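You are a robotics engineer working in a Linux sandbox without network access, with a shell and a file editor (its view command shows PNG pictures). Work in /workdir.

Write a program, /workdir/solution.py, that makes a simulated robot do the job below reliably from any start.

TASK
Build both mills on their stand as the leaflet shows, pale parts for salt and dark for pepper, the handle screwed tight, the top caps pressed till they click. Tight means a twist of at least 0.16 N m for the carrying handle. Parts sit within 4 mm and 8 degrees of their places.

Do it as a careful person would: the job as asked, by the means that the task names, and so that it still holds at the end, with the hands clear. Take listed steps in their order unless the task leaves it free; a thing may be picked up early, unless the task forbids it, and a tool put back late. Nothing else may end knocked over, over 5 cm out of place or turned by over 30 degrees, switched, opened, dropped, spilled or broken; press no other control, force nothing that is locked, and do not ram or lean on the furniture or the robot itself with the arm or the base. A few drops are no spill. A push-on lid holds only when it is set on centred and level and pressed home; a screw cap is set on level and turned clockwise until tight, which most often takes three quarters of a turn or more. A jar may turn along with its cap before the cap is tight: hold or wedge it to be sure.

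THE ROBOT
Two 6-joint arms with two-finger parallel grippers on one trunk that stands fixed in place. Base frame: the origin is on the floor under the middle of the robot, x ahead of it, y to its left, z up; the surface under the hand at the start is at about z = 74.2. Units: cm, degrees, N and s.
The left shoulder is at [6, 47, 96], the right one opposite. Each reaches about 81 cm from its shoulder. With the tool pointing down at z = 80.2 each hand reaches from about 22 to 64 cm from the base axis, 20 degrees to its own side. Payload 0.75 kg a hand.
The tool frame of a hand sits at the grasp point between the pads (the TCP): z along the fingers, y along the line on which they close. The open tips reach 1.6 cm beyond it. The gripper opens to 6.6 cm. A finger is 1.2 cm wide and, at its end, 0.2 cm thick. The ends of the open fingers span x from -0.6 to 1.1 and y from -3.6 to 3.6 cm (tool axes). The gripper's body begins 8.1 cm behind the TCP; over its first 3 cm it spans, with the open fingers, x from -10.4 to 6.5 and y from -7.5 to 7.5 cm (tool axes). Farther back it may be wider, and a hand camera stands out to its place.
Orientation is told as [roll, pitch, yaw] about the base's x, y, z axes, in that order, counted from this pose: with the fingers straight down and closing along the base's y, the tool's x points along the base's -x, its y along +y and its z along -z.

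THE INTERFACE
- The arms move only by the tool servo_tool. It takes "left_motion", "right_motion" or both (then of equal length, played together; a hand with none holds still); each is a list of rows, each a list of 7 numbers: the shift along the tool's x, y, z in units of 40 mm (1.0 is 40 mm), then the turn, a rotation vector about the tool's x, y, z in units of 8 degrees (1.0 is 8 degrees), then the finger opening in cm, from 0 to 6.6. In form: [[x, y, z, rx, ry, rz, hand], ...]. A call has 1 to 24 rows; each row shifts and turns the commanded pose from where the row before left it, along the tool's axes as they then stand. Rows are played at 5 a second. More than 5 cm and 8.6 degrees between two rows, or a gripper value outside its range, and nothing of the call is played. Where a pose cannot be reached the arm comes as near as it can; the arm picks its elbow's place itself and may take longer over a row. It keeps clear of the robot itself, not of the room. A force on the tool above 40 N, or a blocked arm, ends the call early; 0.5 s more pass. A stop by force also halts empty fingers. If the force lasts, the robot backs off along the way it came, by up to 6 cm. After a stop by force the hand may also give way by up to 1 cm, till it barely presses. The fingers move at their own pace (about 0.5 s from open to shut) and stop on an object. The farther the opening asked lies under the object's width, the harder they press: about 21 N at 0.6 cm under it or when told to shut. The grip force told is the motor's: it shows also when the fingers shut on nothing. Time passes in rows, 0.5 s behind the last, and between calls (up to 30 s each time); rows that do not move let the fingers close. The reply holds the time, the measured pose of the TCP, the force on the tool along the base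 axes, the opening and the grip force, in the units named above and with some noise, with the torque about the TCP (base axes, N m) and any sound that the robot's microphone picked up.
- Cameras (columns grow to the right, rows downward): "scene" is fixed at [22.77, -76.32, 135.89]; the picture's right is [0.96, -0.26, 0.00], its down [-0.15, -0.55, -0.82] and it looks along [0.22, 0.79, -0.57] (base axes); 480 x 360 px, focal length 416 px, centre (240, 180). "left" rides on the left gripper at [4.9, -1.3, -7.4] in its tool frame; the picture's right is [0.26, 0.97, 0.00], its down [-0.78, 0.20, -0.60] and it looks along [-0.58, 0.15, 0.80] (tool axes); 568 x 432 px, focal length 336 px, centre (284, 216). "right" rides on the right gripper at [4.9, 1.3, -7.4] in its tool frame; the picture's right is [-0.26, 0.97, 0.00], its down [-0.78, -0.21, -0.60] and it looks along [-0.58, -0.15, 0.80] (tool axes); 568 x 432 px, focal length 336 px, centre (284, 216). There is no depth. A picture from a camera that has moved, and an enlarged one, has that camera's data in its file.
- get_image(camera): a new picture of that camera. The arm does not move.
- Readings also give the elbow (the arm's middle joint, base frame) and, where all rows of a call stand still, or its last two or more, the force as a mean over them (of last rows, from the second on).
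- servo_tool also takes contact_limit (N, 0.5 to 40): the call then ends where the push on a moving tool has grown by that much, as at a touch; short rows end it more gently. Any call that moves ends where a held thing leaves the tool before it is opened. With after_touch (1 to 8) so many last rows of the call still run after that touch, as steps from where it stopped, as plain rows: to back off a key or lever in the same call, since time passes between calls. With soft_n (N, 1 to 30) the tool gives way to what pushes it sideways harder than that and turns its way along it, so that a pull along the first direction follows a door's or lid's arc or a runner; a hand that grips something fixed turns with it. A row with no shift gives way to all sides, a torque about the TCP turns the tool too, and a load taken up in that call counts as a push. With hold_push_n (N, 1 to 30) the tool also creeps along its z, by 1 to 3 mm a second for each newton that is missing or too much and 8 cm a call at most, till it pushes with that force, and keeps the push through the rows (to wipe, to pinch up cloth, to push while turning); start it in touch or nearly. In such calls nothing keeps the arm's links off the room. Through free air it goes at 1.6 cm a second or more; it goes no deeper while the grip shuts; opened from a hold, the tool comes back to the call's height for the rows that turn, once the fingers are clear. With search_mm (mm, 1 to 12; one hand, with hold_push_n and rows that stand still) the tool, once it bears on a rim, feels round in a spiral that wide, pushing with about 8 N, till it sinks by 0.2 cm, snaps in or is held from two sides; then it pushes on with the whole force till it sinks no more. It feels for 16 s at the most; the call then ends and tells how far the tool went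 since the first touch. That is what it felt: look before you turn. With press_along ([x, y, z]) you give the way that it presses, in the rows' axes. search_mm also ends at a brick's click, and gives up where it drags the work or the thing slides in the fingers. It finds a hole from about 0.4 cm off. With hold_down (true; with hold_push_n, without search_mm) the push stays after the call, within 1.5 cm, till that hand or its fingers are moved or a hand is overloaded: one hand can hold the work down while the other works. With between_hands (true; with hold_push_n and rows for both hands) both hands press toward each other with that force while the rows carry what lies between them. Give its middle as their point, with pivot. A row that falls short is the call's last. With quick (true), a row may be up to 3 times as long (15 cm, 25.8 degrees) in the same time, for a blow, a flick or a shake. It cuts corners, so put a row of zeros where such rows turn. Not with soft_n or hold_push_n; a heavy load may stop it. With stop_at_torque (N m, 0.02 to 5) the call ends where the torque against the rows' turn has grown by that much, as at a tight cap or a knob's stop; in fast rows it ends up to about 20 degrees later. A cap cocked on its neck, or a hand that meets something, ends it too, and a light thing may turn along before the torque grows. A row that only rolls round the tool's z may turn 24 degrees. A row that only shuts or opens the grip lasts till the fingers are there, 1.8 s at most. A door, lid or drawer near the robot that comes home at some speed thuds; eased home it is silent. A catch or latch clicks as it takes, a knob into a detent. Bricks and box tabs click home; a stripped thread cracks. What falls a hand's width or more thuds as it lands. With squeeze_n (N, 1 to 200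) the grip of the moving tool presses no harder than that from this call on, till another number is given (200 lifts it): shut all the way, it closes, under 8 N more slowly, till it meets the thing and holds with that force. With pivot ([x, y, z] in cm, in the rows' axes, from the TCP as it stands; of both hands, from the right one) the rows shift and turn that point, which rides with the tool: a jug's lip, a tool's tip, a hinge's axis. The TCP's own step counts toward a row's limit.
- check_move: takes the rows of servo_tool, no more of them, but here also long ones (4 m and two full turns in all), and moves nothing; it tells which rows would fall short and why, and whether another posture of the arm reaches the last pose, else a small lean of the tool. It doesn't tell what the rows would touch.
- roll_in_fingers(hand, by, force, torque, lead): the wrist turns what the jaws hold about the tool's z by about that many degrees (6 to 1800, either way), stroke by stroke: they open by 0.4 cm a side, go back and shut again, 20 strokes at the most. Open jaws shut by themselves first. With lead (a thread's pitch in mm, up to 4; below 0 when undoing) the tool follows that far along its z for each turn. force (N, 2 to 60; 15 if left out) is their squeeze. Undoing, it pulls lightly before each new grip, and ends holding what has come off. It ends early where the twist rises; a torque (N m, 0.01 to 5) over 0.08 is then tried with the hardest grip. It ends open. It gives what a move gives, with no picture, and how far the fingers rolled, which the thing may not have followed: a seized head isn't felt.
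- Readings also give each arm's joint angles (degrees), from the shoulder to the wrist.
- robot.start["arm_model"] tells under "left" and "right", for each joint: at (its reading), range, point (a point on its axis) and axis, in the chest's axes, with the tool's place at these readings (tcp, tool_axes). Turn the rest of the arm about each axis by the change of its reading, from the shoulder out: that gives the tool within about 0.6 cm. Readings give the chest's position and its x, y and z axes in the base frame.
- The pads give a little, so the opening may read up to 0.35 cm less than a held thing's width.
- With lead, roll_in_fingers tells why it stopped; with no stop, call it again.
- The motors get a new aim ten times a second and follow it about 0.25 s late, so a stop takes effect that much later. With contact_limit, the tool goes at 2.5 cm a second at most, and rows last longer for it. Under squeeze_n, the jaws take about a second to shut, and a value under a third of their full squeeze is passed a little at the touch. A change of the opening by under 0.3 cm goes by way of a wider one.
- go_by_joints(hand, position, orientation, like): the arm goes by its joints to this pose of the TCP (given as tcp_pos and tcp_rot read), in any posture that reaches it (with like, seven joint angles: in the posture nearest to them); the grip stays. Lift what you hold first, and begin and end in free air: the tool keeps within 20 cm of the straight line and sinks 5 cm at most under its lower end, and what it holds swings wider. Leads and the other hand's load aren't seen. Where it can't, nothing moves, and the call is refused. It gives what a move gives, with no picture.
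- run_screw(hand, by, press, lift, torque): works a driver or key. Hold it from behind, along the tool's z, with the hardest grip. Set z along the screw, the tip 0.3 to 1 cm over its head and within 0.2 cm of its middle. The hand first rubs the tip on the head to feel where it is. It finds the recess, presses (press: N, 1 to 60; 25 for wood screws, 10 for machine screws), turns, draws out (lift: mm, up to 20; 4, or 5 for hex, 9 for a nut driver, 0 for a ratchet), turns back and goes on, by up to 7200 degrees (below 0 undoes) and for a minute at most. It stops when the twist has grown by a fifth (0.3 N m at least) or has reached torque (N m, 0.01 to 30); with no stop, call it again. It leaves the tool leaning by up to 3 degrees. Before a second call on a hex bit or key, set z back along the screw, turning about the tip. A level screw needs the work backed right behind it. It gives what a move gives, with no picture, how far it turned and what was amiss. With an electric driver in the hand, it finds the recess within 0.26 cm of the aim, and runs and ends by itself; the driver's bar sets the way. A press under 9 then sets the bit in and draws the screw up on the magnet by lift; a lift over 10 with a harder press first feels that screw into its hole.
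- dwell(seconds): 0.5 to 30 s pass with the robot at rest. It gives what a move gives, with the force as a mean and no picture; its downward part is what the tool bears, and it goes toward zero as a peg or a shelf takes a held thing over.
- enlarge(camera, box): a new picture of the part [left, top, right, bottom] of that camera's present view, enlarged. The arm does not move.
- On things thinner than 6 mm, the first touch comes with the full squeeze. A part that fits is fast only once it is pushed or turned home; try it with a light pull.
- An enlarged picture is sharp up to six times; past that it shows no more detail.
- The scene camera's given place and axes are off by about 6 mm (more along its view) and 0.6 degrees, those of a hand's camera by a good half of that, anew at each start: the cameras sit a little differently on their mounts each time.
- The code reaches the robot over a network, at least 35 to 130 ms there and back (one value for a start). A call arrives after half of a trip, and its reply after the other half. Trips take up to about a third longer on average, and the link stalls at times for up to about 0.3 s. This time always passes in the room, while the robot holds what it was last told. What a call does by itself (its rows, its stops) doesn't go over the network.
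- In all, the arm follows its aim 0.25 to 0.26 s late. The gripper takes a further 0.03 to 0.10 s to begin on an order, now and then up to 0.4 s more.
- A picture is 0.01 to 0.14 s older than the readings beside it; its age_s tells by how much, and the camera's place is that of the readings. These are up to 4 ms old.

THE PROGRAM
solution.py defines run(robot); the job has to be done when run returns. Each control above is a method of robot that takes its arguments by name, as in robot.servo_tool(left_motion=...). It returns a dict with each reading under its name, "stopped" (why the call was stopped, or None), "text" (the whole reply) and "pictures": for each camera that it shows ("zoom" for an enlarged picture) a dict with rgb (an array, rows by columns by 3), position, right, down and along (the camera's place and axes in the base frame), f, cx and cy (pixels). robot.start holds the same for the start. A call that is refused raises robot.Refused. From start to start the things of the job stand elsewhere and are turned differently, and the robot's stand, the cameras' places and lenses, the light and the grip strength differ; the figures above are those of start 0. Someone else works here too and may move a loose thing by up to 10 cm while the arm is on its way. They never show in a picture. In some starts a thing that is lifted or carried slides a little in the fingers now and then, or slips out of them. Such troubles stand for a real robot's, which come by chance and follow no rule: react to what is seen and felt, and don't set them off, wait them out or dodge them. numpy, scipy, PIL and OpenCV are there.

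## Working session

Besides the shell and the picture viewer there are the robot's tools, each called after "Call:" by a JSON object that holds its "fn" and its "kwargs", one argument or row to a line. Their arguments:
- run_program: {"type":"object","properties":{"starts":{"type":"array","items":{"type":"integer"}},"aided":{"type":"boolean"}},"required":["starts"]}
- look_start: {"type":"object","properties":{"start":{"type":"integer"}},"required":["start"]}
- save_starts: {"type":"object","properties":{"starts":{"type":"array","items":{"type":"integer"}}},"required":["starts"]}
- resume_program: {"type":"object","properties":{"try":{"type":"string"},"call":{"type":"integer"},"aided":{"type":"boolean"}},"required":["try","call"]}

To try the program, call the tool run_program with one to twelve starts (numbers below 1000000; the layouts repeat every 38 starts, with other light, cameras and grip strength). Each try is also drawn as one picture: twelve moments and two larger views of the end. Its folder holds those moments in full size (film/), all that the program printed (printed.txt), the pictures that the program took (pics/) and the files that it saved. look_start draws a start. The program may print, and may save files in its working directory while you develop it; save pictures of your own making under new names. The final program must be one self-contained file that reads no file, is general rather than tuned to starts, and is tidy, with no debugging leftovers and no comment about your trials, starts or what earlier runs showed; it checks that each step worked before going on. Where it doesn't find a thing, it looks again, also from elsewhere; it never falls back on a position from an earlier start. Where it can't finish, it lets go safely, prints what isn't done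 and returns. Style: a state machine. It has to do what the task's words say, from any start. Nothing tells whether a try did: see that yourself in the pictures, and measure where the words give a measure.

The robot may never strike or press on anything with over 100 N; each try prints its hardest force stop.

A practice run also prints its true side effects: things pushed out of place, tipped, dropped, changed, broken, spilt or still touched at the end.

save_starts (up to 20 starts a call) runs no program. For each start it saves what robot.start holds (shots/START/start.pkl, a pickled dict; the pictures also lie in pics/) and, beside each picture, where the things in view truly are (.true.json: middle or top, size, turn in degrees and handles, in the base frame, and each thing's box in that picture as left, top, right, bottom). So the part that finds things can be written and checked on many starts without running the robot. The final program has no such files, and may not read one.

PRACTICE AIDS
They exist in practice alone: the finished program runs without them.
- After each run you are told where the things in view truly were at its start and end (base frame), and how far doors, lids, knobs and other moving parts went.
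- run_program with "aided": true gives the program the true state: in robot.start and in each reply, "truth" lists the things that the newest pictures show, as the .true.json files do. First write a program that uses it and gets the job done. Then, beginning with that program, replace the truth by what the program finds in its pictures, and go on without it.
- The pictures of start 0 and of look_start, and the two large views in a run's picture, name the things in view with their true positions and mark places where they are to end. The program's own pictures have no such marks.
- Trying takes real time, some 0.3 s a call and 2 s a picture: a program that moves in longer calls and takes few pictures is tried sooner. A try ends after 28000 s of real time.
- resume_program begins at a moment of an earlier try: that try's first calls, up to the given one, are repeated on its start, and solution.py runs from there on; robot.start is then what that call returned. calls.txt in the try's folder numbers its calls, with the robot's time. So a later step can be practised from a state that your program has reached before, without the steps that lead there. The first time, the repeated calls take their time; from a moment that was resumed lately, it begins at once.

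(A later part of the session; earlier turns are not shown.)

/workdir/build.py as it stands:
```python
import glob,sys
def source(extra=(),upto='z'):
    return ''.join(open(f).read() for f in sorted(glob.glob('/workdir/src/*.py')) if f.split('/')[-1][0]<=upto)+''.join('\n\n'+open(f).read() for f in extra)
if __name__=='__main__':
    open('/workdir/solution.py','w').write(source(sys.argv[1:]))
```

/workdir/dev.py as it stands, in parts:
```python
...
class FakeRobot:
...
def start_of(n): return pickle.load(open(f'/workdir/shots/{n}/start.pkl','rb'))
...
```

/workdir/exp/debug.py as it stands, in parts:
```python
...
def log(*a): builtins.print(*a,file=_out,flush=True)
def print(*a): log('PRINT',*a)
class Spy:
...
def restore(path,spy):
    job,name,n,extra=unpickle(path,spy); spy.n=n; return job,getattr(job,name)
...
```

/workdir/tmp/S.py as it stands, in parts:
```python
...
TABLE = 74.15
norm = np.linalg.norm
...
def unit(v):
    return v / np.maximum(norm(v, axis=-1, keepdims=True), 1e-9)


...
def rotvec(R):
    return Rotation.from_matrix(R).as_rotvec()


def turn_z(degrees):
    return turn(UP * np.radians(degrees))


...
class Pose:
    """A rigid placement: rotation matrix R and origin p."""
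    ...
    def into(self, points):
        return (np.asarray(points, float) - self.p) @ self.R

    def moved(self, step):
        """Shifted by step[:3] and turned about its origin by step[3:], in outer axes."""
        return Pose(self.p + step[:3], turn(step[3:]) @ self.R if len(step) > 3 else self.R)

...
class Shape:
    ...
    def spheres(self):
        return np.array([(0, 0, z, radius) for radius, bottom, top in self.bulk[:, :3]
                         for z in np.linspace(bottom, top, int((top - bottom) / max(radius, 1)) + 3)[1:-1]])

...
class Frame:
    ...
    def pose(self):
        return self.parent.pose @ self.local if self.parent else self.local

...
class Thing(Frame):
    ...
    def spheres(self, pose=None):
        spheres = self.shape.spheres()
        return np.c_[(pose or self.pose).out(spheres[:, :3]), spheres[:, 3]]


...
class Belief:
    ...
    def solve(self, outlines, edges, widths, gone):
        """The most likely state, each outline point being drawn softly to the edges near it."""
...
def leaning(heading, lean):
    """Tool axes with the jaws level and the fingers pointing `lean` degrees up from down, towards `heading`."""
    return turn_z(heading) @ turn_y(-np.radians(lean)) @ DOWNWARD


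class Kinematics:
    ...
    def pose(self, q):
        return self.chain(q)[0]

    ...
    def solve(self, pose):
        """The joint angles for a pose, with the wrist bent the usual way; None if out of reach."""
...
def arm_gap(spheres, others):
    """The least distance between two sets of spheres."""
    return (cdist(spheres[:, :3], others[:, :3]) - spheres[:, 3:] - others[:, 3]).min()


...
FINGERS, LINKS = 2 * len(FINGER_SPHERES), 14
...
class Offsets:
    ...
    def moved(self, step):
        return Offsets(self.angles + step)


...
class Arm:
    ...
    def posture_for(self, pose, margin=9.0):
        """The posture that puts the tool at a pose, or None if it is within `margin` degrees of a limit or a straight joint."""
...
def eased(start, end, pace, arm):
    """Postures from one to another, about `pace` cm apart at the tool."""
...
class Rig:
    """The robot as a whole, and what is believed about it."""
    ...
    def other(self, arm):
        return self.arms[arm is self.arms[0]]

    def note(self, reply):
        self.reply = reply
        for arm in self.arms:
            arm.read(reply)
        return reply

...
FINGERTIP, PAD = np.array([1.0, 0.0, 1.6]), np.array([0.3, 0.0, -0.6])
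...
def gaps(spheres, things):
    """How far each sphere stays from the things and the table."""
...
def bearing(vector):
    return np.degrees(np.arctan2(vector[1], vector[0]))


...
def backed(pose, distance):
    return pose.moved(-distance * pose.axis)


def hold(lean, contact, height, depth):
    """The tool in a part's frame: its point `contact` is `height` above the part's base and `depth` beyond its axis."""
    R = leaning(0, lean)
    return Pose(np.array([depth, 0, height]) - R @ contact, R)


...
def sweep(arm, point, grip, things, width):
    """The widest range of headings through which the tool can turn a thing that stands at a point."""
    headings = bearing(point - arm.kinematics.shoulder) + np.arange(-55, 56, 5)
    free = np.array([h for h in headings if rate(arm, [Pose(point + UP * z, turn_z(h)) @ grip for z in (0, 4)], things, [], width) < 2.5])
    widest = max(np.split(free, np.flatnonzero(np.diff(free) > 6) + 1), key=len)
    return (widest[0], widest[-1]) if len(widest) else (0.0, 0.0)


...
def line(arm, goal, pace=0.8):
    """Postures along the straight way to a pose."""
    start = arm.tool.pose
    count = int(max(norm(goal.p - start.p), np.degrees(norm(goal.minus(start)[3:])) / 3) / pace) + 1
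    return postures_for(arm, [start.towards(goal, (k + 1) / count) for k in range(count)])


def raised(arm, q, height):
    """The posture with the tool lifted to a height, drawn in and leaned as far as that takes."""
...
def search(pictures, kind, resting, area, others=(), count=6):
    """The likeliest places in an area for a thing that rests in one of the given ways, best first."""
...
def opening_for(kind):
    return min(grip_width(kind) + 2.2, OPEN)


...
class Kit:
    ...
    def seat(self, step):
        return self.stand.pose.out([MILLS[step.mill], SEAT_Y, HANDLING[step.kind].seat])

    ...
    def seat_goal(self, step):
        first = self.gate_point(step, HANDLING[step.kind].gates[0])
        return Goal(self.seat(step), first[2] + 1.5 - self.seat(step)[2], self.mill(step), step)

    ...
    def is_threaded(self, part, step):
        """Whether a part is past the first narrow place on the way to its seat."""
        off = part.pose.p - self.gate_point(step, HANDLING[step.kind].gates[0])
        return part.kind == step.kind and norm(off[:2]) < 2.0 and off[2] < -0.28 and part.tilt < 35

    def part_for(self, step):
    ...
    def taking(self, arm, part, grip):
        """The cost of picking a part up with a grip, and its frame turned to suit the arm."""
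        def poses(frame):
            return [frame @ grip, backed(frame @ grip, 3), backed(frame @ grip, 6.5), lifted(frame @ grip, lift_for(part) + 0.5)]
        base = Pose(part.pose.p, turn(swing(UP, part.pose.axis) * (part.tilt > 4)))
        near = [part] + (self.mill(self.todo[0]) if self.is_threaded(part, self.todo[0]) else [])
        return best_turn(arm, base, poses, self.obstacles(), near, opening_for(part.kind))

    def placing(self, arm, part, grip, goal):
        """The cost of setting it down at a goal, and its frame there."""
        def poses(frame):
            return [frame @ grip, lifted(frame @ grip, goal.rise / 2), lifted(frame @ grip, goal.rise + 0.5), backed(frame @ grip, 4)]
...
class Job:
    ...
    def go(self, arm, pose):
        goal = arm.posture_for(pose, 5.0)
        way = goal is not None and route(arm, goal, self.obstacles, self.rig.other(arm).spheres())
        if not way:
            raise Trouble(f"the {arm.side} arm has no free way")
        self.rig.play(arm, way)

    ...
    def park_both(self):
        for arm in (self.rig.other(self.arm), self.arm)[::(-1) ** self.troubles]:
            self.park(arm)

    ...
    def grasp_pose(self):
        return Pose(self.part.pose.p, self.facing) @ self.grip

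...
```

```bash
cd /workdir && sed -n '470,484p' runs/023_start0/out.txt | cut -c1-200; cat > dbg.py <<'EOF'
import sys,pickle,builtins,os,glob
from dev import *
import S
builtins.NS=vars(S)
def load(path):
    def persistent(i):
        if i=='robot': return None
        shape,rest=i[5:].split(') '); f,cx,cy=map(float,rest.split()); return dict(rgb=np.zeros(eval(shape+')'),np.uint8),f=f,cx=cx,cy=cy,along=0)
    u=pickle.Unpickler(open(glob.glob(path)[0],'rb')); u.persistent_load=persistent
    return u.load()
EOF
cat > t29.py <<'EOF'
from dbg import *
for f in ('023_start0/ck/0479_grasp','023_start0/ck/0487_recover','023_start9/ck/0062_engage','023_start9/ck/0063_recover'):
    job=load('runs/'+f+'.pkl')[0]; a=job.arm
    print(f,a.side,'q',np.degrees(a.joints.q),'aim',np.degrees(a.aim),'tool',a.tool.pose.p, 'aim pose',a.kinematics.pose(a.aim).p,'read pose',a.kinematics.pose(a.joints.q).p)
    if 'grasp' in f: print([np.degrees(q).round() for q in line(a,job.grasp_pose())])
    if 'engage' in f: print(sweep(a,job.goal.point,job.grip,job.obstacles,5.2),bearing(job.facing[:,0]),[(h,np.degrees(a.kinematics.solve(Pose(job.goal.point,turn_z(h))@job.grip)).round()) for h in range(10,100,10)])
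EOF
python3 t29.py; grep -n "^4[78][0-9]\|^47" runs/023_start0/calls.txt | sed -n '9,13p' | cut -c1-400
```

```text
474 approach ('ring', 'salt') t=718 real=951 cpu=123
      play 475 r 16 err [ 0.06 -0.38  0.06] [ 0.04 -1.28  0.87 -1.05 -0.88  0.  ] F [6.9, 3.4, 3.5] M [0.26, -0.15, 0.05] w 6.6 0.1
      play 476 l 16 err [ 0.4  -0.45  0.21] [ 0.5   0.11 -0.65  0.82 -0.15 -0.81] F [2.9, -10.0, -2.1] M [-0.17, 0.69, 0.04] w 6.59 0.0
   see 477 x1 0.71 l ring:0.71(145) moved [ 0.07  0.04 -0.  ] tilt 0.4 true [30.5, 16.7, 75.6] tilt 0 err [-0.31  0.17 -0.03]
      play 478 l 5 err [-2.52 -0.27  3.06] [-4.77 -6.17  1.31 -7.63  3.18  4.38] F [5.2, -9.7, -2.6] M [-0.09, 0.68, 0.07] w 6.59 0.1
   see 479 x1 0.72 l ring:0.72(145) moved [ 0.02  0.01 -0.  ] tilt 0.6 true [30.5, 16.7, 75.6] tilt 0 err [-0.29  0.18 -0.03]
479 grasp ('ring', 'salt') t=728 real=960 cpu=123
      play 481 l 9 err [-4.08 -0.51  5.15] [ -7.5  -10.61   2.93 -11.99   4.16   6.53] F [-3.1, 5.3, 4.2] M [0.14, -0.21, 0.25] w 6.59 0.1
      play 482 l 2 err [-2.67  0.26  4.38] [ -4.52 -10.52   3.99 -10.4    1.59   6.44] F [0.2, -4.9, 0.1] M [0.07, -0.18, 0.21] w 6.59 0.0
      play 483 l 2 err [-0.31 -2.49  6.24] [ -1.28 -11.16   0.32  -6.83  -2.15   9.62] F [-4.5, 6.5, 4.1] M [0.03, -0.16, 0.2] w 6.59 0.1
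      play 484 l 2 err [ 0.92 -2.93  7.16] [  0.21 -10.93  -0.68  -0.88  -2.33   8.98] F [-4.2, 6.4, 3.5] M [0.0, -0.08, 0.02] w 6.59 0.1
      play 485 l 2 err [ 0.49 -2.67  7.22] [ -0.38 -11.52   0.07  -0.84  -1.99   2.96] F [1.0, -1.7, 3.5] M [0.03, 0.32, -0.11] w 6.59 0.0
      play 486 l 2 err [ 1.19 -2.35  7.82] [ -0.01 -12.05   0.34   0.22  -0.23   0.22] F [-0.3, -1.0, 3.3] M [-0.04, -0.25, 0.13] w 6.59 0.0
   settle 481 +5 [-4.07 -0.58  5.15] -> [ 0.63 -1.57  8.8 ] [ -9.09   0.5  -24.73] False
PRINT Trouble in 'grasp': the fingers shut to 0.0 cm on the ring
023_start0/ck/0479_grasp left q [ -81.09   19.7   130.82   75.5    44.91 -144.4 ] aim [ -76.22   26.69  129.21   83.18   41.58 -148.8 ] tool [25.59 16.66 82.35] aim pose [27.28 15.45 78.47] read pose [24.8  15.16 82.08]
[array([ -79.,   20.,  131.,   74.,   46., -141.]), array([ -78.,   21.,  131.,   76.,   45., -142.]), array([ -77.,   23.,  130.,   77.,   45., -143.]), array([ -76.,   24.,  130.,   79.,   44., -143.]), array([ -75.,   25.,  130.,   80.,   44., -144.]), array([ -74.,   26.,  129.,   81.,   43., -145.]), array([ -73.,   27.,  129.,   83.,   43., -146.]), array([ -73.,   28.,  129.,   84.,   42., -147.]), array([ -72.,   29.,  128.,   86.,   42., -147.])]
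023_start0/ck/0487_recover left q [ -62.62    8.37  139.28  121.2    20.42 -156.2 ] aim [ -62.33   21.67  139.44  121.8    21.73 -156.77] tool [30.65 15.89 85.99] aim pose [28.28 18.03 77.01] read pose [29.39 14.78 85.6 ]
023_start9/ck/0062_engage right q [49.86 42.42 68.48 -2.1  12.59 -0.5 ] aim [49.9  42.55 69.25 -2.19 12.09 -0.82] tool [51.    5.04 91.88] aim pose [50.62  5.77 91.8 ] read pose [50.8   5.9  92.42]
(np.float64(4.209995183473062), np.float64(94.20999518347307)) 49.186031714660515 [(10, array([ 59.,  53.,  49., -54.,  50.,  75.])), (20, array([ 57.,  48.,  59., -54.,  38.,  71.])), (30, array([ 55.,  45.,  65., -50.,  27.,  62.])), (40, array([ 52.,  43.,  68., -35.,  17.,  41.])), (50, array([49., 43., 69.,  4., 13., -4.])), (60, array([ 46.,  43.,  68.,  39.,  18., -45.])), (70, array([ 43.,  45.,  64.,  51.,  28., -64.])), (80, array([ 41.,  49.,  57.,  54.,  40., -72.])), (90, array([ 39.,  54.,  47.,  54.,  52., -76.]))]
023_start9/ck/0063_recover right q [ 57.81  47.79  58.46 -54.11  35.27  68.3 ] aim [ 61.05  57.45  40.43 -54.35  55.83  74.81] tool [51.17  4.84 91.95] aim pose [50.66  6.02 91.93] read pose [50.54  6.25 92.3 ]
477:477 726.9 s get_image
478:478 727.9 s servo_tool
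479:479 728.0 s get_image
480:480 729.3 s dwell
481:481 731.1 s servo_tool
```

```bash
cd /workdir && cat > exp/r7.py <<'EOF'
def run(robot):
    spy=Spy(robot); job,state=restore('/workdir/runs/023_start0/ck/0479_grasp.pkl',spy); arm=job.arm
    job.rig.note(robot.start); arm.aim=arm.joints.q.copy()
    def check(pose):
        a=arm.aim.copy(); q=arm.posture_for(pose,1)
        if q is None: return 'noik'
        rows=arm.rows([q]); arm.aim=a
        r=robot.check_move(left_motion=rows); return ' | '.join(l for l in r['text'].split('\n') if not l.startswith(('left_','right_','chest','t:','truth')))[:600]
    log(check(job.grasp_pose()))
    r=robot.check_move(left_motion=[[0,0,1,0,0,0,6.6]]); log({k:v for k,v in r.items() if k not in('pictures','truth')})
    log({k:v for k,v in robot.start.items() if k not in('pictures','truth','arm_model','text')})
    for h in (-30,-20,-10,0,10):
        for lean in (25,35,45):
            log(h,lean,check(Pose(job.part.pose.p,turn_z(h))@hold(lean,FINGERTIP,1.5,.1))[:300])
EOF
python3 build.py exp/debug.py exp/r7.py
```

```text
(no output)
```

Call:
{"fn": "resume_program", "kwargs": {
  "try": "023_start0",
  "call": 477
}}

```text
start 0: the program ran to its end; ended at 728 s after 17 calls; force stops 0; side effects: none; picture: runs/024_start0/film.png
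truly, at the start (base frame, cm): mill stand middle [49.2, -5.5, 76.1], turned -90.0 degrees; mill foot middle [30.3, 2.5, 75.0], turned -44.0 degrees; salt spindle middle [61.5, 0.5, 81.5], turned -90.0 degrees; mill spring middle [39.4, -7.0, 75.1], turned -65.0 degrees; grinding ring middle [30.5, 16.7, 75.6], turned -164.0 degrees; mill barrel middle [60.9, 12.2, 77.6], turned -173.0 degrees; guide collar middle [39.2, 16.7, 75.0], turned -98.0 degrees; salt head middle [51.9, 17.7, 75.7], turned -77.0 degrees; mill foot middle [32.0, -6.5, 75.0], turned -90.0 degrees; pepper spindle middle [61.5, -5.5, 81.5], turned -90.0 degrees; mill spring middle [32.8, -27.1, 75.1], turned 34.0 degrees; grinding ring middle [37.7, -18.3, 75.6], turned 87.0 degrees; mill barrel middle [59.1, -19.6, 77.6], turned -67.0 degrees; guide collar middle [40.0, 1.4, 75.0], turned -4.0 degrees; pepper head middle [49.9, -22.4, 75.7], turned 89.0 degrees; carrying handle middle [62.5, -26.2, 82.4], turned -108.0 degrees
truly, at the end (base frame, cm): mill stand middle [49.4, -5.4, 76.1], turned -90.0 degrees; mill foot middle [50.2, 1.9, 76.7], turned 22.0 degrees; salt spindle middle [50.2, 1.9, 83.0], turned -104.0 degrees; mill spring middle [50.1, 1.8, 79.4], turned -48.0 degrees; grinding ring middle [30.5, 16.7, 75.6], turned -164.0 degrees; mill barrel middle [60.9, 12.2, 77.6], turned -173.0 degrees; guide collar middle [39.2, 16.7, 75.0], turned -98.0 degrees; salt head middle [51.9, 17.7, 75.7], turned -77.0 degrees; mill foot middle [50.2, -12.9, 76.7], turned -149.0 degrees; pepper spindle middle [50.3, -12.8, 83.0], turned -88.0 degrees; mill spring middle [50.3, -12.7, 79.4], turned 106.0 degrees; grinding ring middle [37.7, -18.3, 75.6], turned 87.0 degrees; mill barrel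 middle [59.1, -19.6, 77.6], turned -67.0 degrees; guide collar middle [40.0, 1.4, 75.0], turned -4.0 degrees; pepper head middle [49.9, -22.4, 75.7], turned 89.0 degrees; carrying handle middle [50.1, -5.4, 84.8], turned -79.0 degrees
```

```bash
cd /workdir && cat runs/024_start0/out.txt | cut -c1-900
```

```text
left hand would fall short: row 1, 2 (row 1: the arm would meet the robot's body; short by 3.4 cm and 1.0 degrees; another posture of the arm reaches the last pose)
{'stopped': None, 'text': "left hand would fall short: row 1 (row 1: the arm would meet the robot's body; short by 3.8 cm and 0.0 degrees; no clear posture reaches the last pose from here; it does with the tool turned by [1.0, 15.0, -1.0] degrees about the base axes)", 'left hand would fall short': "row 1 (row 1: the arm would meet the robot's body; short by 3.8 cm and 0.0 degrees; no clear posture reaches the last pose from here; it does with the tool turned by [1.0, 15.0, -1.0] degrees about the base axes)"}
{'stopped': None, 't': 726.9, 'left_tcp_pos': [24.85, 15.12, 82.07], 'left_tcp_rot': [-6.6, -45.0, 2.3], 'left_ft_force': [3.9, -9.4, -2.1], 'left_ft_torque': [-0.1, 0.73, 0.02], 'left_width': 6.58, 'left_grasp_force': 0.1, 'left_joint angles': [81.1, 19.7, 0.0, 130.7, -75.5, 44.9, 144.4], 'left_elbow': [8.38, 31.62, 122.1], 'right_tcp_pos': [24.36, -33.79, 104.29], 'right_tcp_rot': [-3.0, -16.2, 36.6], 'right_ft_force': [5.6, 3.8, 3.3], 'right_ft_torque': [0.19, -0.14, 0.02], 'right_width': 6.58, 'right_grasp_force': 0.0, 'right_joint angles': [38.9, -36.2, 0.0, 126.7, -3.7, 73.5, 3.2], 'right_elbow': [-4.12, -55.27, 123.63], 'chest position': [-0.01, 0.0, 96.0], 'chest axes': [[1.0, 0.0, 0.0], [0.0, 1.0, 0.0], [0.0, 0.0, 1.0]], 'taken': ''}
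-30 25 left hand would fall short: row 1, 2, 3, 4, 5 (row 1: the arm would meet the robot's body; short by 1.1 cm and 6.0 degrees; another posture of the arm reaches the last pose)
-30 35 left hand would fall short: row 1, 2, 3, 4 (row 1: the arm would meet the robot's body; short by 1.6 cm and 7.0 degrees; another posture of the arm reaches the last pose)
-30 45 left hand would fall short: row 1, 2, 3, 4 (row 1: the arm would meet the robot's body; short by 1.6 cm and 7.0 degrees; another posture of the arm reaches the last pose)
-20 25 left hand would fall short: row 1, 2, 3, 4 (row 1: the arm would meet the robot's body; short by 1.5 cm and 6.0 degrees; another posture of the arm reaches the last pose)
-20 35 left hand would fall short: row 1, 2, 3 (row 1: the arm would meet the robot's body; short by 2.2 cm and 7.0 degrees; another posture of the arm reaches the last pose)
-20 45 left hand would fall short: row 1, 2, 3 (row 1: the arm would meet the robot's body; short by 2.3 cm and 6.0 degrees; another posture of the arm reaches the last pose)
-10 25 left hand would fall short: row 1, 2, 3 (row 1: the arm would meet the robot's body; short by 2.1 cm and 6.0 degrees; another posture of the arm reaches the last pose)
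-10 35 left hand would fall short: row 1, 2 (row 1: the arm would meet the robot's body; short by 3.3 cm and 7.0 degrees; another posture of the arm reaches the last pose)
-10 45 left hand would fall short: row 1, 2 (row 1: the arm would meet the robot's body; short by 3.4 cm and 5.0 degrees; another posture of the arm reaches the last pose)
0 25 left hand would fall short: row 1, 2, 3 (row 1: the arm would meet the robot's body; short by 2.1 cm and 6.0 degrees; another posture of the arm reaches the last pose)
0 35 left hand would fall short: row 1, 2 (row 1: the arm would meet the robot's body; short by 3.3 cm and 5.0 degrees; another posture of the arm reaches the last pose)
0 45 left hand would fall short: row 1, 2 (row 1: the arm would meet the robot's body; short by 3.4 cm and 1.0 degrees; another posture of the arm reaches the last pose)
10 25 left hand would fall short: row 1, 2, 3 (row 1: the arm would meet the robot's body; short by 2.2 cm and 7.0 degrees; another posture of the arm reaches the last pose)
10 35 left hand would fall short: row 1, 2 (row 1: the arm would meet the robot's body; short by 3.4 cm and 7.0 degrees; another posture of the arm reaches the last pose)
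10 45 left hand would fall short: row 1, 2 (row 1: the arm would meet the robot's body; short by 3.5 cm and 6.0 degrees; another posture of the arm reaches the last pose)
```

View /workdir/runs/024_start0/film.png

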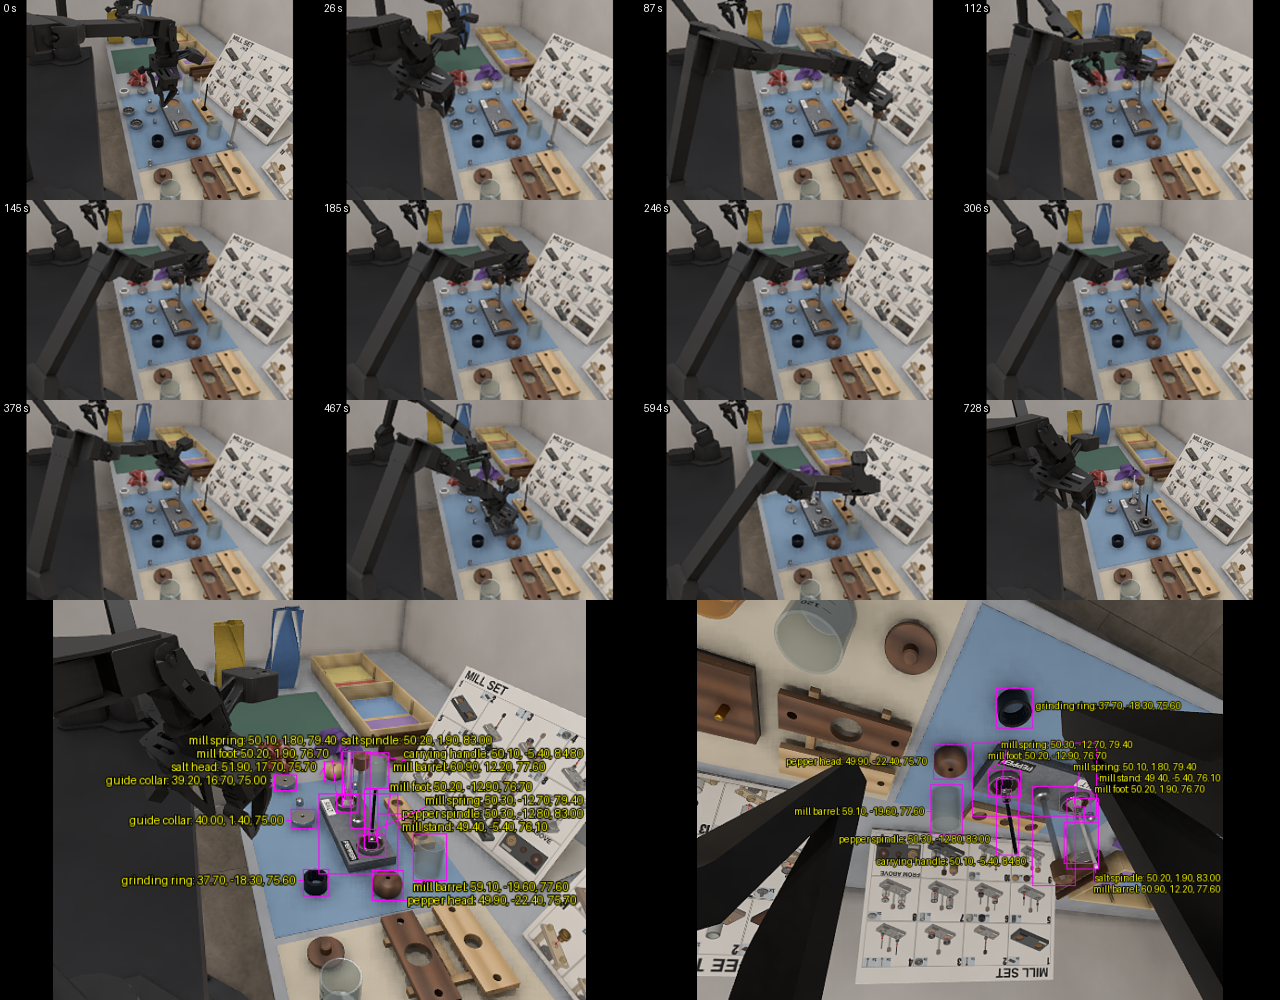

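```bash
cd /workdir && cat > exp/r8.py <<'EOF'
import re
def run(robot):
    job=Job(Spy(robot)); job.park_both(); arm=job.arms[0]; res=[]
    def probe(tag,poses,arm=arm):
        c=arm.kinematics.pose(arm.aim); rows=[]
        for p in poses:
            rows.append([*(c.into(p.p)/4).tolist(),*(np.degrees(rotvec(c.R.T@p.R))/8).tolist(),6.6]); c=p
        t=robot.check_move(**{arm.side+'_motion':rows})['text']; m=re.search(r'\(row (\d+): ([^;]*); short by ([\d.]+) cm and ([\d.]+)',t)
        if m and int(m[1])==len(poses):
            a,b=poses[-2:]; hit=b.moved(unit(a.p-b.p)*float(m[3])); res.append((tag,arm.side,m[2],hit.p,hit.R,job.rig.other(arm).joints.q)); log(tag,m[2][-22:],hit.p,m[4])
        else: log(tag,t[:120])
    for y in (22,):
        for x in (14,17,19,21,23,25): probe('down',[Pose([x,y,100],leaning(-50,0)),Pose([x,y,70],leaning(-50,0))])
    for y in (0,10,20,30,45,60):
        for z in (76,82):
            probe('back',[Pose([36,y,100],leaning(0,0)),Pose([36,y,z],leaning(0,0)),Pose([10,y,z],leaning(0,0))])
    for y in (5,17):
      for h in (0,-30,-60):
        for lean in (20,35,50,65):
            R=leaning(h,lean); probe('lean %d %d'%(h,lean),[Pose([45,y,95],R),Pose([45,y,77],R),Pose([15,y,77],R)])
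    r=job.arms[1]; r.opening=6.6; job.go(r,Pose([42,-6,100],leaning(45,40)))
    for h,lean in ((-45,40),(-10,50),(-80,20),(0,10)):
        for x,z in ((42,100),(32,108),(32,96),(26,112)):
            R=leaning(h,lean); probe('arms %d %d'%(h,lean),[Pose([x,25,z],R),Pose([x,-15,z],R)])
    pickle.dump(res,open('probes.pkl','wb'))
EOF
python3 build.py exp/debug.py exp/r8.py
```

```text
(no output)
```

Call:
{"fn": "run_program", "kwargs": {
  "starts": [0]
}}

```text
start 0: the program ran to its end; ended at 11 s after 61 calls; force stops 0; side effects: none; picture: runs/025_start0/film.png
truly, at the start (base frame, cm): mill stand middle [49.2, -5.5, 76.1], turned -90.0 degrees; mill foot middle [30.3, 2.5, 75.0], turned -44.0 degrees; salt spindle middle [61.5, 0.5, 81.5], turned -90.0 degrees; mill spring middle [39.4, -7.0, 75.1], turned -65.0 degrees; grinding ring middle [30.5, 16.7, 75.6], turned -164.0 degrees; mill barrel middle [60.9, 12.2, 77.6], turned -173.0 degrees; guide collar middle [39.2, 16.7, 75.0], turned -98.0 degrees; salt head middle [51.9, 17.7, 75.7], turned -77.0 degrees; mill foot middle [32.0, -6.5, 75.0], turned -90.0 degrees; pepper spindle middle [61.5, -5.5, 81.5], turned -90.0 degrees; mill spring middle [32.8, -27.1, 75.1], turned 34.0 degrees; grinding ring middle [37.7, -18.3, 75.6], turned 87.0 degrees; mill barrel middle [59.1, -19.6, 77.6], turned -67.0 degrees; guide collar middle [40.0, 1.4, 75.0], turned -4.0 degrees; pepper head middle [49.9, -22.4, 75.7], turned 89.0 degrees; carrying handle middle [62.5, -26.2, 82.4], turned -108.0 degrees
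truly, at the end (base frame, cm): mill stand middle [49.2, -5.5, 76.1], turned -90.0 degrees; mill foot middle [30.3, 2.5, 75.0], turned -44.0 degrees; salt spindle middle [61.5, 0.5, 81.5], turned -90.0 degrees; mill spring middle [39.4, -7.0, 75.1], turned -65.0 degrees; grinding ring middle [30.5, 16.7, 75.6], turned -164.0 degrees; mill barrel middle [60.9, 12.2, 77.6], turned -173.0 degrees; guide collar middle [39.2, 16.7, 75.0], turned -98.0 degrees; salt head middle [51.9, 17.7, 75.7], turned -77.0 degrees; mill foot middle [32.0, -6.5, 75.0], turned -90.0 degrees; pepper spindle middle [61.5, -5.5, 81.5], turned -90.0 degrees; mill spring middle [32.8, -27.1, 75.1], turned 34.0 degrees; grinding ring middle [37.7, -18.3, 75.6], turned 87.0 degrees; mill barrel middle [59.1, -19.6, 77.6], turned -67.0 degrees; guide collar middle [40.0, 1.4, 75.0], turned -4.0 degrees; pepper head middle [49.9, -22.4, 75.7], turned 89.0 degrees; carrying handle middle [62.5, -26.2, 82.4], turned -108.0 degrees
```

```bash
cd /workdir && cat runs/025_start0/out.txt | grep -v play | cut -c1-130
```

```text
down  meet the robot's body [14.  22.  85.1] 0.0
down  meet the robot's body [17.  22.  85.1] 0.0
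down  meet the robot's body [19.  22.  85.1] 0.0
down  meet the robot's body [21.  22.  84.1] 0.0
down  meet the robot's body [23.  22.  79.9] 0.0
down every row is in reach
back  meet the robot's body [20.6  0.  76. ] 0.0
back  meet the robot's body [19.1  0.  82. ] 0.0
back  meet the robot's body [20.3 10.  76. ] 0.0
back  meet the robot's body [18.9 10.  82. ] 0.0
back  meet the robot's body [23. 20. 76.] 0.0
back  meet the robot's body [18.8 20.  82. ] 0.0
back  meet the robot's body [23. 30. 76.] 0.0
back  meet the robot's body [18.8 30.  82. ] 0.0
back  meet the robot's body [23.2 45.  76. ] 0.0
back  meet the robot's body [21.5 45.  82. ] 0.0
back  meet the robot's body [23.4 60.  76. ] 0.0
back  meet the robot's body [18.9 60.  82. ] 0.0
lean 0 20  meet the robot's body [26.6  5.  77. ] 0.0
lean 0 35  meet the robot's body [27.7  5.  77. ] 0.0
lean 0 50  meet the robot's body [28.2  5.  77. ] 0.0
lean 0 65  meet the robot's body [36.7  5.  77. ] 0.0
lean -30 20  meet the robot's body [26.1  5.  77. ] 0.0
lean -30 35  meet the robot's body [27.4  5.  77. ] 0.0
lean -30 50  meet the robot's body [28.9  5.  77. ] 0.0
lean -30 65  meet the robot's body [33.2  5.  77. ] 0.0
lean -60 20  meet the robot's body [25.2  5.  77. ] 0.0
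lean -60 35 pose from this posture [32.1  5.  77. ] 0.0
lean -60 50 (1 is at the shoulder) [30.3  5.  77. ] 2.0
lean -60 65 (1 is at the shoulder) [35.3  5.  77. ] 1.0
lean 0 20  meet the robot's body [26.4 17.  77. ] 0.0
lean 0 35  meet the robot's body [27.5 17.  77. ] 0.0
lean 0 50  meet the robot's body [30.8 17.  77. ] 0.0
lean 0 65  meet the robot's body [36. 17. 77.] 0.0
lean -30 20  meet the robot's body [25.9 17.  77. ] 0.0
lean -30 35  meet the robot's body [27. 17. 77.] 0.0
lean -30 50  meet the robot's body [28.7 17.  77. ] 0.0
lean -30 65 (1 is at the shoulder) [39.7 17.  77. ] 1.0
lean -60 20  meet the robot's body [24.9 17.  77. ] 0.0
lean -60 35  meet the robot's body [26.8 17.  77. ] 0.0
lean -60 50 (1 is at the shoulder) [30. 17. 77.] 1.0
lean -60 65 (1 is at the shoulder) [37.7 17.  77. ] 1.0
arms -45 40 uld meet the other arm [ 42.   -8.6 100. ] 0.0
arms -45 40 uld meet the other arm [ 32.  -11.6 108. ] 0.0
arms -45 40 uld meet the other arm [32.  -8.9 96. ] 0.0
arms -45 40 the arm is stretched [ 26.  -12.7 112. ] 0.0
arms -10 50 uld meet the other arm [ 42.   -5.4 100. ] 0.0
arms -10 50 the arm is stretched [ 32.   -9.5 108. ] 0.0
arms -10 50 the arm is stretched [ 32.  -13.8  96. ] 0.0
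arms -10 50 the arm is stretched [ 26.   -8.6 112. ] 0.0
arms -80 20 the arm is stretched [ 42.   -3.6 100. ] 0.0
arms -80 20 the arm is stretched [ 32.   -5.5 108. ] 0.0
arms -80 20 uld meet the other arm [32.  -2.7 96. ] 0.0
arms -80 20 the arm is stretched [ 26.   -5.6 112. ] 0.0
arms 0 10 the arm is stretched [ 42.    1.8 100. ] 0.0
arms 0 10 the arm is stretched [ 32.    0.6 108. ] 0.0
arms 0 10 the arm is stretched [32.  -5.6 96. ] 0.0
arms 0 10 (1 is at the shoulder) [ 26.    0.9 112. ] 0.0
```

```bash
cd /workdir && cat > t30.py <<'EOF'
from dev import *
res=pickle.load(open('runs/025_start0/probes.pkl','rb')); rig=Rig(FakeRobot(start_of(0))); a,b=rig.arms
def gap(sp,X,Z):
    d=sp[:,[0,2]]-[X,Z]; g=norm(np.maximum(d,0),axis=1)+np.minimum(d.max(1),0)-sp[:,3]; return g.min(),g.argmin()
for tag,side,why,p,R,q in res:
    qq=a.kinematics.solve(Pose(p,R))
    if qq is None: continue
    sp=a.spheres(qq,6.6)
    if 'body' in why: print(tag,p,[('%.1f'%gap(sp,X,Z)[0],int(gap(sp,X,Z)[1])) for X,Z in((18,83.5),(19,84),(20,84))],len(sp),FINGERS,np.degrees(qq).round())
    if 'other' in why: print(tag,p,arm_gap(sp,b.spheres(q,6.6)))
q=np.radians([ -81.09,19.7,130.82,75.5,44.91,-144.4]); print(gap(a.spheres(q,6.6),18,83.5),gap(a.spheres(q,6.6),19,84))
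j=__import__('dbg').load('runs/023_start9/ck/0063_recover.pkl')[0]; print(arm_gap(j.arms[0].spheres(),j.arms[1].spheres()))
EOF
python3 t30.py
```

```text
down [14.  22.  85.1] [('-0.0', 0), ('-0.5', 0), ('-0.5', 0)] 173 90 [-72.  -2. 137.   0.  45. -22.]
down [17.  22.  85.1] [('-0.0', 45), ('-0.5', 45), ('-0.5', 1)] 173 90 [-66.  -0. 135.   0.  46. -16.]
down [19.  22.  85.1] [('-0.0', 45), ('-0.5', 45), ('-0.5', 45)] 173 90 [-63.   1. 133.   0.  46. -13.]
down [21.  22.  84.1] [('-0.5', 53), ('-1.3', 49), ('-1.5', 45)] 173 90 [-59.   4. 131.   0.  44.  -9.]
down [23.  22.  79.9] [('-0.4', 83), ('-1.3', 75), ('-2.0', 75)] 173 90 [-56.  13. 131.   0.  37.  -6.]
back [20.6  0.  76. ] [('-0.8', 90), ('-1.5', 43), ('-2.5', 43)] 173 90 [-73.  44.  83.   0.  54. -73.]
back [19.1  0.  82. ] [('-0.6', 21), ('-1.6', 21), ('-2.3', 15)] 173 90 [-74.  36.  83.   0.  61. -74.]
back [20.3 10.  76. ] [('-0.8', 43), ('-1.8', 43), ('-2.8', 43)] 173 90 [-69.  30. 109.   0.  40. -69.]
back [18.9 10.  82. ] [('-0.8', 21), ('-1.7', 21), ('-2.5', 15)] 173 90 [-71.  22. 109.   0.  49. -71.]
back [23. 20. 76.] [('-0.8', 90), ('-1.3', 90), ('-1.3', 90)] 173 90 [-58.  22. 128.   0.  31. -58.]
back [18.8 20.  82. ] [('-0.9', 21), ('-1.7', 18), ('-2.6', 15)] 173 90 [-65.   9. 131.   0.  41. -65.]
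back [23. 30. 76.] [('-0.8', 90), ('-1.3', 90), ('-1.3', 90)] 173 90 [-45.  14. 144.   0.  22. -45.]
back [18.8 30.  82. ] [('-0.9', 21), ('-1.7', 18), ('-2.6', 15)] 173 90 [-53.  -4. 148.   0.  36. -53.]
back [23.2 45.  76. ] [('-0.8', 90), ('-1.3', 90), ('-1.3', 90)] 173 90 [ -7.   7. 158.   0.  15.  -7.]
back [21.5 45.  82. ] [('1.6', 24), ('0.6', 24), ('-0.4', 24)] 173 90 [ -7. -14. 159.   0.  35.  -7.]
back [23.4 60.  76. ] [('-0.8', 90), ('-1.3', 90), ('-1.3', 90)] 173 90 [ 37.  11. 149.   0.  19.  37.]
back [18.9 60.  82. ] [('-0.8', 21), ('-1.7', 21), ('-2.5', 15)] 173 90 [ 45.  -9. 154.   0.  35.  45.]
lean 0 20 [26.6  5.  77. ] [('-0.6', 90), ('-1.6', 90), ('-2.6', 90)] 173 90 [-72.  36.  98.  28.  43. -92.]
lean 0 35 [27.7  5.  77. ] [('-0.8', 90), ('-1.8', 90), ('-2.8', 90)] 173 90 [ -76.   38.  100.   52.   45. -115.]
lean 0 50 [28.2  5.  77. ] [('-0.9', 90), ('-1.9', 90), ('-2.9', 90)] 173 90 [ -81.   43.  101.   70.   54. -133.]
lean 0 65 [36.7  5.  77. ] [('-2.0', 172), ('-2.6', 172), ('-2.6', 172)] 173 90 [ -73.   51.   95.   89.   60. -142.]
lean -30 20 [26.1  5.  77. ] [('-0.7', 105), ('-1.7', 90), ('-2.6', 90)] 173 90 [-70.  32. 106.  27.  29. -62.]
lean -30 35 [27.4  5.  77. ] [('-1.2', 133), ('-1.9', 105), ('-2.9', 105)] 173 90 [ -72.   32.  113.   74.   24. -109.]
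lean -30 50 [28.9  5.  77. ] [('-1.4', 133), ('-2.4', 133), ('-3.4', 133)] 173 90 [ -74.   36.  118.  111.   35. -148.]
lean -30 65 [33.2  5.  77. ] [('-2.1', 172), ('-2.6', 172), ('-2.6', 172)] 173 90 [ -71.   43.  117.  131.   51. -164.]
lean -60 20 [25.2  5.  77. ] [('-1.0', 105), ('-1.7', 89), ('-2.7', 89)] 173 90 [-66.  30. 110.   6.  20. -12.]
lean 0 20 [26.4 17.  77. ] [('-0.8', 90), ('-1.8', 90), ('-2.6', 90)] 173 90 [ -66.   23.  125.   40.   29. -100.]
lean 0 35 [27.5 17.  77. ] [('-1.0', 90), ('-2.0', 90), ('-3.0', 90)] 173 90 [ -71.   26.  128.   70.   35. -134.]
lean 0 50 [30.8 17.  77. ] [('0.7', 156), ('-0.4', 156), ('-1.0', 156)] 173 90 [ -72.   33.  127.   90.   47. -154.]
lean 0 65 [36. 17. 77.] [('-2.1', 172), ('-2.6', 172), ('-2.6', 172)] 173 90 [ -68.   42.  123.  104.   60. -164.]
lean -30 20 [25.9 17.  77. ] [('-0.9', 105), ('-1.9', 90), ('-2.6', 90)] 173 90 [-62.  20. 132.  44.  15. -73.]
lean -30 35 [27. 17. 77.] [('-1.3', 105), ('-2.3', 105), ('-3.0', 105)] 173 90 [ -65.   22.  139.  117.   22. -149.]
lean -30 50 [28.7 17.  77. ] [('-1.6', 133), ('-2.6', 133), ('-3.6', 133)] 173 90 [ -67.   29.  142.  138.   43. -172.]
lean -60 20 [24.9 17.  77. ] [('-1.0', 89), ('-2.0', 89), ('-3.0', 89)] 173 90 [-57.  18. 135.  -8.   7.  11.]
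lean -60 35 [26.8 17.  77. ] [('-1.6', 105), ('-2.6', 105), ('-3.0', 105)] 173 90 [ -53.   21.  142. -167.   18.  173.]
arms -45 40 [ 42.   -8.6 100. ] -2.4873525809712587
arms -45 40 [ 32.  -11.6 108. ] -0.6865187508776125
arms -45 40 [32.  -8.9 96. ] -1.0786153294955134
arms -10 50 [ 42.   -5.4 100. ] -2.75072998145055
arms -80 20 [32.  -2.7 96. ] -1.4485698514730638
(np.float64(-0.7034189978496386), np.int64(90)) (np.float64(-1.2034189978496386), np.int64(90))
0.5970567945287346
```

```bash
cd /workdir && sed -n '49,58p' runs/023_start9/out.txt | cut -c1-130;  sed -n '485,491p' runs/023_start0/out.txt | cut -c1-130; grep "play" runs/023_start7/out.txt | awk '{ $1=$1; print }' | python3 -c "
import sys,re,numpy as np
E=[]
for l in sys.stdin:
    m=re.findall(r'\[([^\]]*)\]',l); E.append((np.linalg.norm(np.array(m[0].split(),float)),np.abs(np.array(m[1].split(),float)).max()))
E=np.array(E); print(np.percentile(E,[50,90,99,100],axis=0))"
```

```text
      play 63 r 12 err [0.07 0.29 0.45] [ -3.14  -9.53  17.73   0.3  -20.4   -6.49] F [-5.4, -9.4, 3.9] M [0.0, 0.16, 0.16] w 2.63
PRINT Trouble in 'engage': the left arm has no free way
63 recover ('handle', None) t=114 real=189 cpu=42
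      play 66 r 6 err [-0.25 -0.55 -0.22] [ -4.8   -5.28   9.54  11.98 -17.8  -20.56] F [8.7, 13.6, -3.5] M [-0.18, 0.13, -0.17] w
66 survey ('handle', None) t=119 real=193 cpu=42
      play 67 r 21 err [12.36 -3.36 -1.58] [-28.1   20.36 -11.51  16.69  -5.09 -48.84] F [10.2, 1.8, 0.8] M [-0.03, -0.23, -0.05] 
      play 68 l 17 err [ 0.07  0.16 -0.02] [ 0.51  0.01  0.   -0.11  0.12  0.61] F [5.3, -5.6, 3.5] M [-0.09, -0.22, 0.01] w 6.59 
      play 73 l 7 err [-0.06  0.1  -0.39] [-0.06  0.69 -0.1   0.23  0.53 -0.32] F [-4.6, 6.8, -1.8] M [0.26, 0.12, 0.01] w 6.59 0.
      play 75 l 8 err [-0.09  0.   -0.02] [ 0.36 -0.44  0.49 -0.61 -0.47  0.73] F [1.8, -1.0, -6.1] M [-0.02, -0.22, 0.07] w 6.59 
      play 77 l 9 err [-0.12 -0.13  0.  ] [-0.17  0.06 -0.1  -0.04  0.35 -0.24] F [-13.9, 3.3, -4.6] M [-0.07, -0.24, 0.05] w 6.59
487 recover ('ring', 'salt') t=738 real=968 cpu=123
489 survey ('ring', 'salt') t=741 real=971 cpu=123
      play 490 l 16 err [-0.71  1.83  4.21] [ 13.8   -9.5   -0.5  -12.12   1.42  14.4 ] F [1.6, -2.9, -5.6] M [-0.07, -0.31, 0.07]
      play 495 l 8 err [-0.24 -0.01  1.46] [-0.22 -2.36 -0.19 -0.18  0.47  0.5 ] F [-4.9, 6.8, -1.8] M [0.21, 0.26, -0.01] w 6.56 
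      play 497 l 7 err [ 0.05 -0.05  0.32] [ 0.75 -0.73  0.16 -1.22 -0.47  1.15] F [0.6, -0.7, -6.8] M [-0.05, -0.37, -0.01] w 6.5
      play 499 l 9 err [-0.17 -0.24  0.2 ] [-0.07 -0.25  0.05 -0.63  0.23 -0.23] F [-13.2, 4.1, -3.9] M [-0.04, -0.32, 0.01] w 6.5
      play 501 l 8 err [-0.06  0.34  0.01] [ 0.17 -0.27  0.39  0.33  0.23  0.34] F [-11.8, 8.5, -2.8] M [0.07, 0.24, -0.02] w 6.56
[[ 0.23748684  0.57      ]
 [ 0.60068286  1.05      ]
 [ 1.48432214  3.4164    ]
 [ 8.88821692 42.31      ]]
```

```bash
cd /workdir && cat > t31.py <<'EOF'
from dbg import *
job=load('runs/023_start0/ck/0335_approach.pkl')[0]; arm=job.arm; o=job.rig.other(arm)
print(arm.side,arm.tool.pose.p,o.tool.pose.p,arm_gap(arm.spheres(),o.spheres()))
home=Pose([24, 33 * o.sign, TABLE + 30], leaning(-38 * o.sign, 15)); o.joints.q=o.posture_for(home)-o.joints.local.angles
arm.opening=opening_for('spindle'); g=arm.posture_for(backed(job.grasp_pose(),6.5),5); print(np.degrees(g),np.degrees(arm.posture))
start=arm.posture
for height in np.arange(90,TABLE+48,3.):
    stops=[start,raised(arm,start,height),raised(arm,g,height),g]
    legs=[(a,b) for a,b in zip(stops,stops[1:]) if a is not b]
    fine=[start]+[q for a,b in legs for q in eased(a,b,1.5,arm)]
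    sp=np.array([arm.spheres(q,6.6) for q in fine]); c=gaps(sp,job.obstacles).min(1)
    print(height,[arm.kinematics.pose(q).p.round() for q in stops],c.round(1))
print({t.kind if hasattr(t,'kind') else 'ramp':gaps(arm.spheres(g,6.6),[t]).min().round(1) for t in job.obstacles})
job=load('runs/023_start9/ck/0106_choose.pkl')[0]; k=job.kit; part=k.part_for(k.todo[0]); print(part.pose.p-k.seat(k.todo[0]),part.tilt,k.is_threaded(part,k.todo[0]))
for a in job.arms:
  for lean in (45,55,65): g=hold(lean,PAD,15,0); print(a.side,lean,k.taking(a,part,g)[0],k.placing(a,part,g,k.seat_goal(k.todo[0]))[0])
EOF
python3 t31.py
```

```text
right [44.89 -8.04 85.2 ] [48.52  4.17 90.64] 6.631599428647324
[ 21.96  47.68  62.31  60.62  50.36 -87.95] [ 38.45  30.67  94.51  39.51  29.83 -62.99]
90.0 [array([45., -8., 85.]), array([45., -8., 90.]), array([ 60., -11.,  90.]), array([ 60., -11.,  90.])] [2.8 2.7 2.5 2.2 2.  1.9 1.6 1.6 2.  2.  0.8 0.  0.3 1.4 2.6 3.7 4.6 5.2]
93.0 [array([45., -8., 85.]), array([45., -8., 93.]), array([ 60., -11.,  93.]), array([ 60., -11.,  90.])] [ 2.8  2.7  2.4  2.   1.7  1.6  1.6  1.7  1.3  1.2  1.6  1.8  0.5 -0.5  0.1  1.4  2.7  3.9  5.1  6.   5.7  5.2]
96.0 [array([45., -8., 85.]), array([45., -8., 96.]), array([ 60., -11.,  96.]), array([ 60., -11.,  90.])] [2.8 2.7 2.3 1.8 1.5 1.3 1.3 1.4 1.7 2.3 2.  1.9 2.1 2.5 1.4 1.  1.2 2.  3.2 4.5 5.6 6.5 6.3 6.1 5.8 5.5 5.2]
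99.0 [array([45., -8., 85.]), array([45., -8., 99.]), array([ 60., -11.,  99.]), array([ 60., -11.,  90.])] [2.8 2.6 2.2 1.7 1.3 1.  1.  1.  1.8 2.9 3.9 4.7 4.5 4.3 4.4 4.7 4.2 4.1 4.1 4.5 5.1 6.  6.9 7.7 7.2 6.7 6.4 6.1 5.8 5.5 5.2]
102.0 [array([45., -8., 85.]), array([ 45.,  -8., 102.]), array([ 60., -11., 102.]), array([ 60., -11.,  90.])] [ 2.8  2.6  2.1  1.6  1.1  0.7  0.6  0.6  1.6  2.9  4.2  5.4 15.3 15.4 15.3 15.2 15.  14.9 14.7 14.6 11.8 11.5 11.2 11.  10.8 10.6 10.6  8.2  7.4  6.8  6.5
  6.1  5.8  5.4  5.2]
105.0 [array([45., -8., 85.]), array([ 45.,  -8., 105.]), array([ 60., -11., 105.]), array([ 60., -11.,  90.])] [ 2.8  2.5  2.   1.5  0.9  0.4  0.3  0.2  1.3  2.7  4.2 15.3 15.3 15.3 15.4 15.4 15.3 15.2 15.1 14.9 14.7 14.6 11.8 11.5 11.2 11.  10.8 10.6 10.6 10.5 10.5
  8.4  7.5  6.9  6.5  6.2  5.8  5.4  5.2]
108.0 [array([45., -8., 85.]), array([ 45.,  -8., 108.]), array([ 60., -11., 108.]), array([ 60., -11.,  90.])] [ 2.8  2.5  2.   1.3  0.7  0.2 -0.1 -0.2  0.9  2.4  4.  15.2 15.2 15.3 15.3 15.3 15.4 15.4 15.3 15.2 15.  14.9 14.7 14.6 11.7 11.4 11.1 10.9 10.6 10.5 10.5
 10.4 10.4 10.4 10.3  8.5  7.6  7.   6.5  6.2  5.7  5.4  5.2]
111.0 [array([45., -8., 85.]), array([ 45.,  -8., 111.]), array([ 58., -12., 111.]), array([ 60., -11.,  90.])] [ 2.8  2.4  1.9  1.2  0.5 -0.1 -0.5 -0.5  0.6  2.2  3.9 15.1 15.2 15.2 15.2 15.3 15.3 15.3 15.3 15.4 15.3 15.2 15.  14.9 14.7 14.6 11.8 11.5 11.3 11.1 10.9
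 10.9 10.9 10.8 10.7 10.7 10.6 10.6 10.5  7.8  7.   6.6  6.3  6.   5.8  5.4  5.2]
114.0 [array([45., -8., 85.]), array([ 45.,  -8., 114.]), array([ 58., -12., 114.]), array([ 60., -11.,  90.])] [ 2.8  2.4  1.8  1.1  0.3 -0.4 -0.9 -0.9  0.5  2.1  3.8 15.  15.1 15.1 15.1 15.1 15.2 15.2 15.2 15.2 15.3 15.3 15.2 15.1 14.9 14.8 14.6 11.8 11.5 11.2 10.9
 10.7 10.5 10.5 10.5 10.5 10.5 10.4 10.4 10.4 10.4 10.3 10.3  8.1  7.3  6.8  6.4  6.1  5.7  5.4  5.2]
117.0 [array([45., -8., 85.]), array([ 45.,  -8., 117.]), array([ 57., -13., 117.]), array([ 60., -11.,  90.])] [ 2.8  2.3  1.7  0.8 -0.  -0.7 -1.4 -1.2  0.4  2.   3.7 14.9 15.  15.  15.  15.  15.  15.  15.1 15.1 15.1 15.1 15.1 15.1 15.  14.9 14.8 14.7 14.5 11.7 11.5
 11.2 11.  10.9 10.9 10.8 10.8 10.8 10.7 10.7 10.6 10.6 10.5 10.5 10.4 10.4  7.9  7.1  6.6  6.4  6.1  5.8  5.4  5.2]
120.0 [array([45., -8., 85.]), array([ 43.,  -9., 120.]), array([ 55., -14., 120.]), array([ 60., -11.,  90.])] [ 2.8  2.3  1.7  0.9  0.  -0.7 -1.3 -1.1  0.3  2.   3.7 15.  15.  15.  15.  15.  15.  15.1 15.1 15.1 15.1 15.1 15.2 15.2 15.2 15.2 15.1 15.  14.9 14.8 14.6
 14.5 11.7 11.5 11.3 11.1 11.1 11.1 11.  11.  10.9 10.9 10.8 10.8 10.7 10.7 10.6 10.5 10.5 10.4  7.9  7.1  6.6  6.3  6.1  5.8  5.4  5.2]
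{'stand': np.float64(12.1), 'rack': np.float64(12.4), 'handle': np.float64(5.6), 'foot': np.float64(11.8), 'spindle': np.float64(5.2), 'head': np.float64(14.2), 'collar': np.float64(14.2), 'cap': np.float64(14.2), 'ring': np.float64(14.2), 'spring': np.float64(14.2), 'barrel': np.float64(14.2), 'ramp': np.float64(10.1)}
[ 8.99  7.27 -1.02] 93.73741144168379 False
left 45 inf 0.0
left 55 inf 4.666666666666667
left 65 inf 4.333333333333333
right 45 inf 2.6666666666666665
right 55 inf 1.3333333333333333
right 65 inf 4.666666666666667
```

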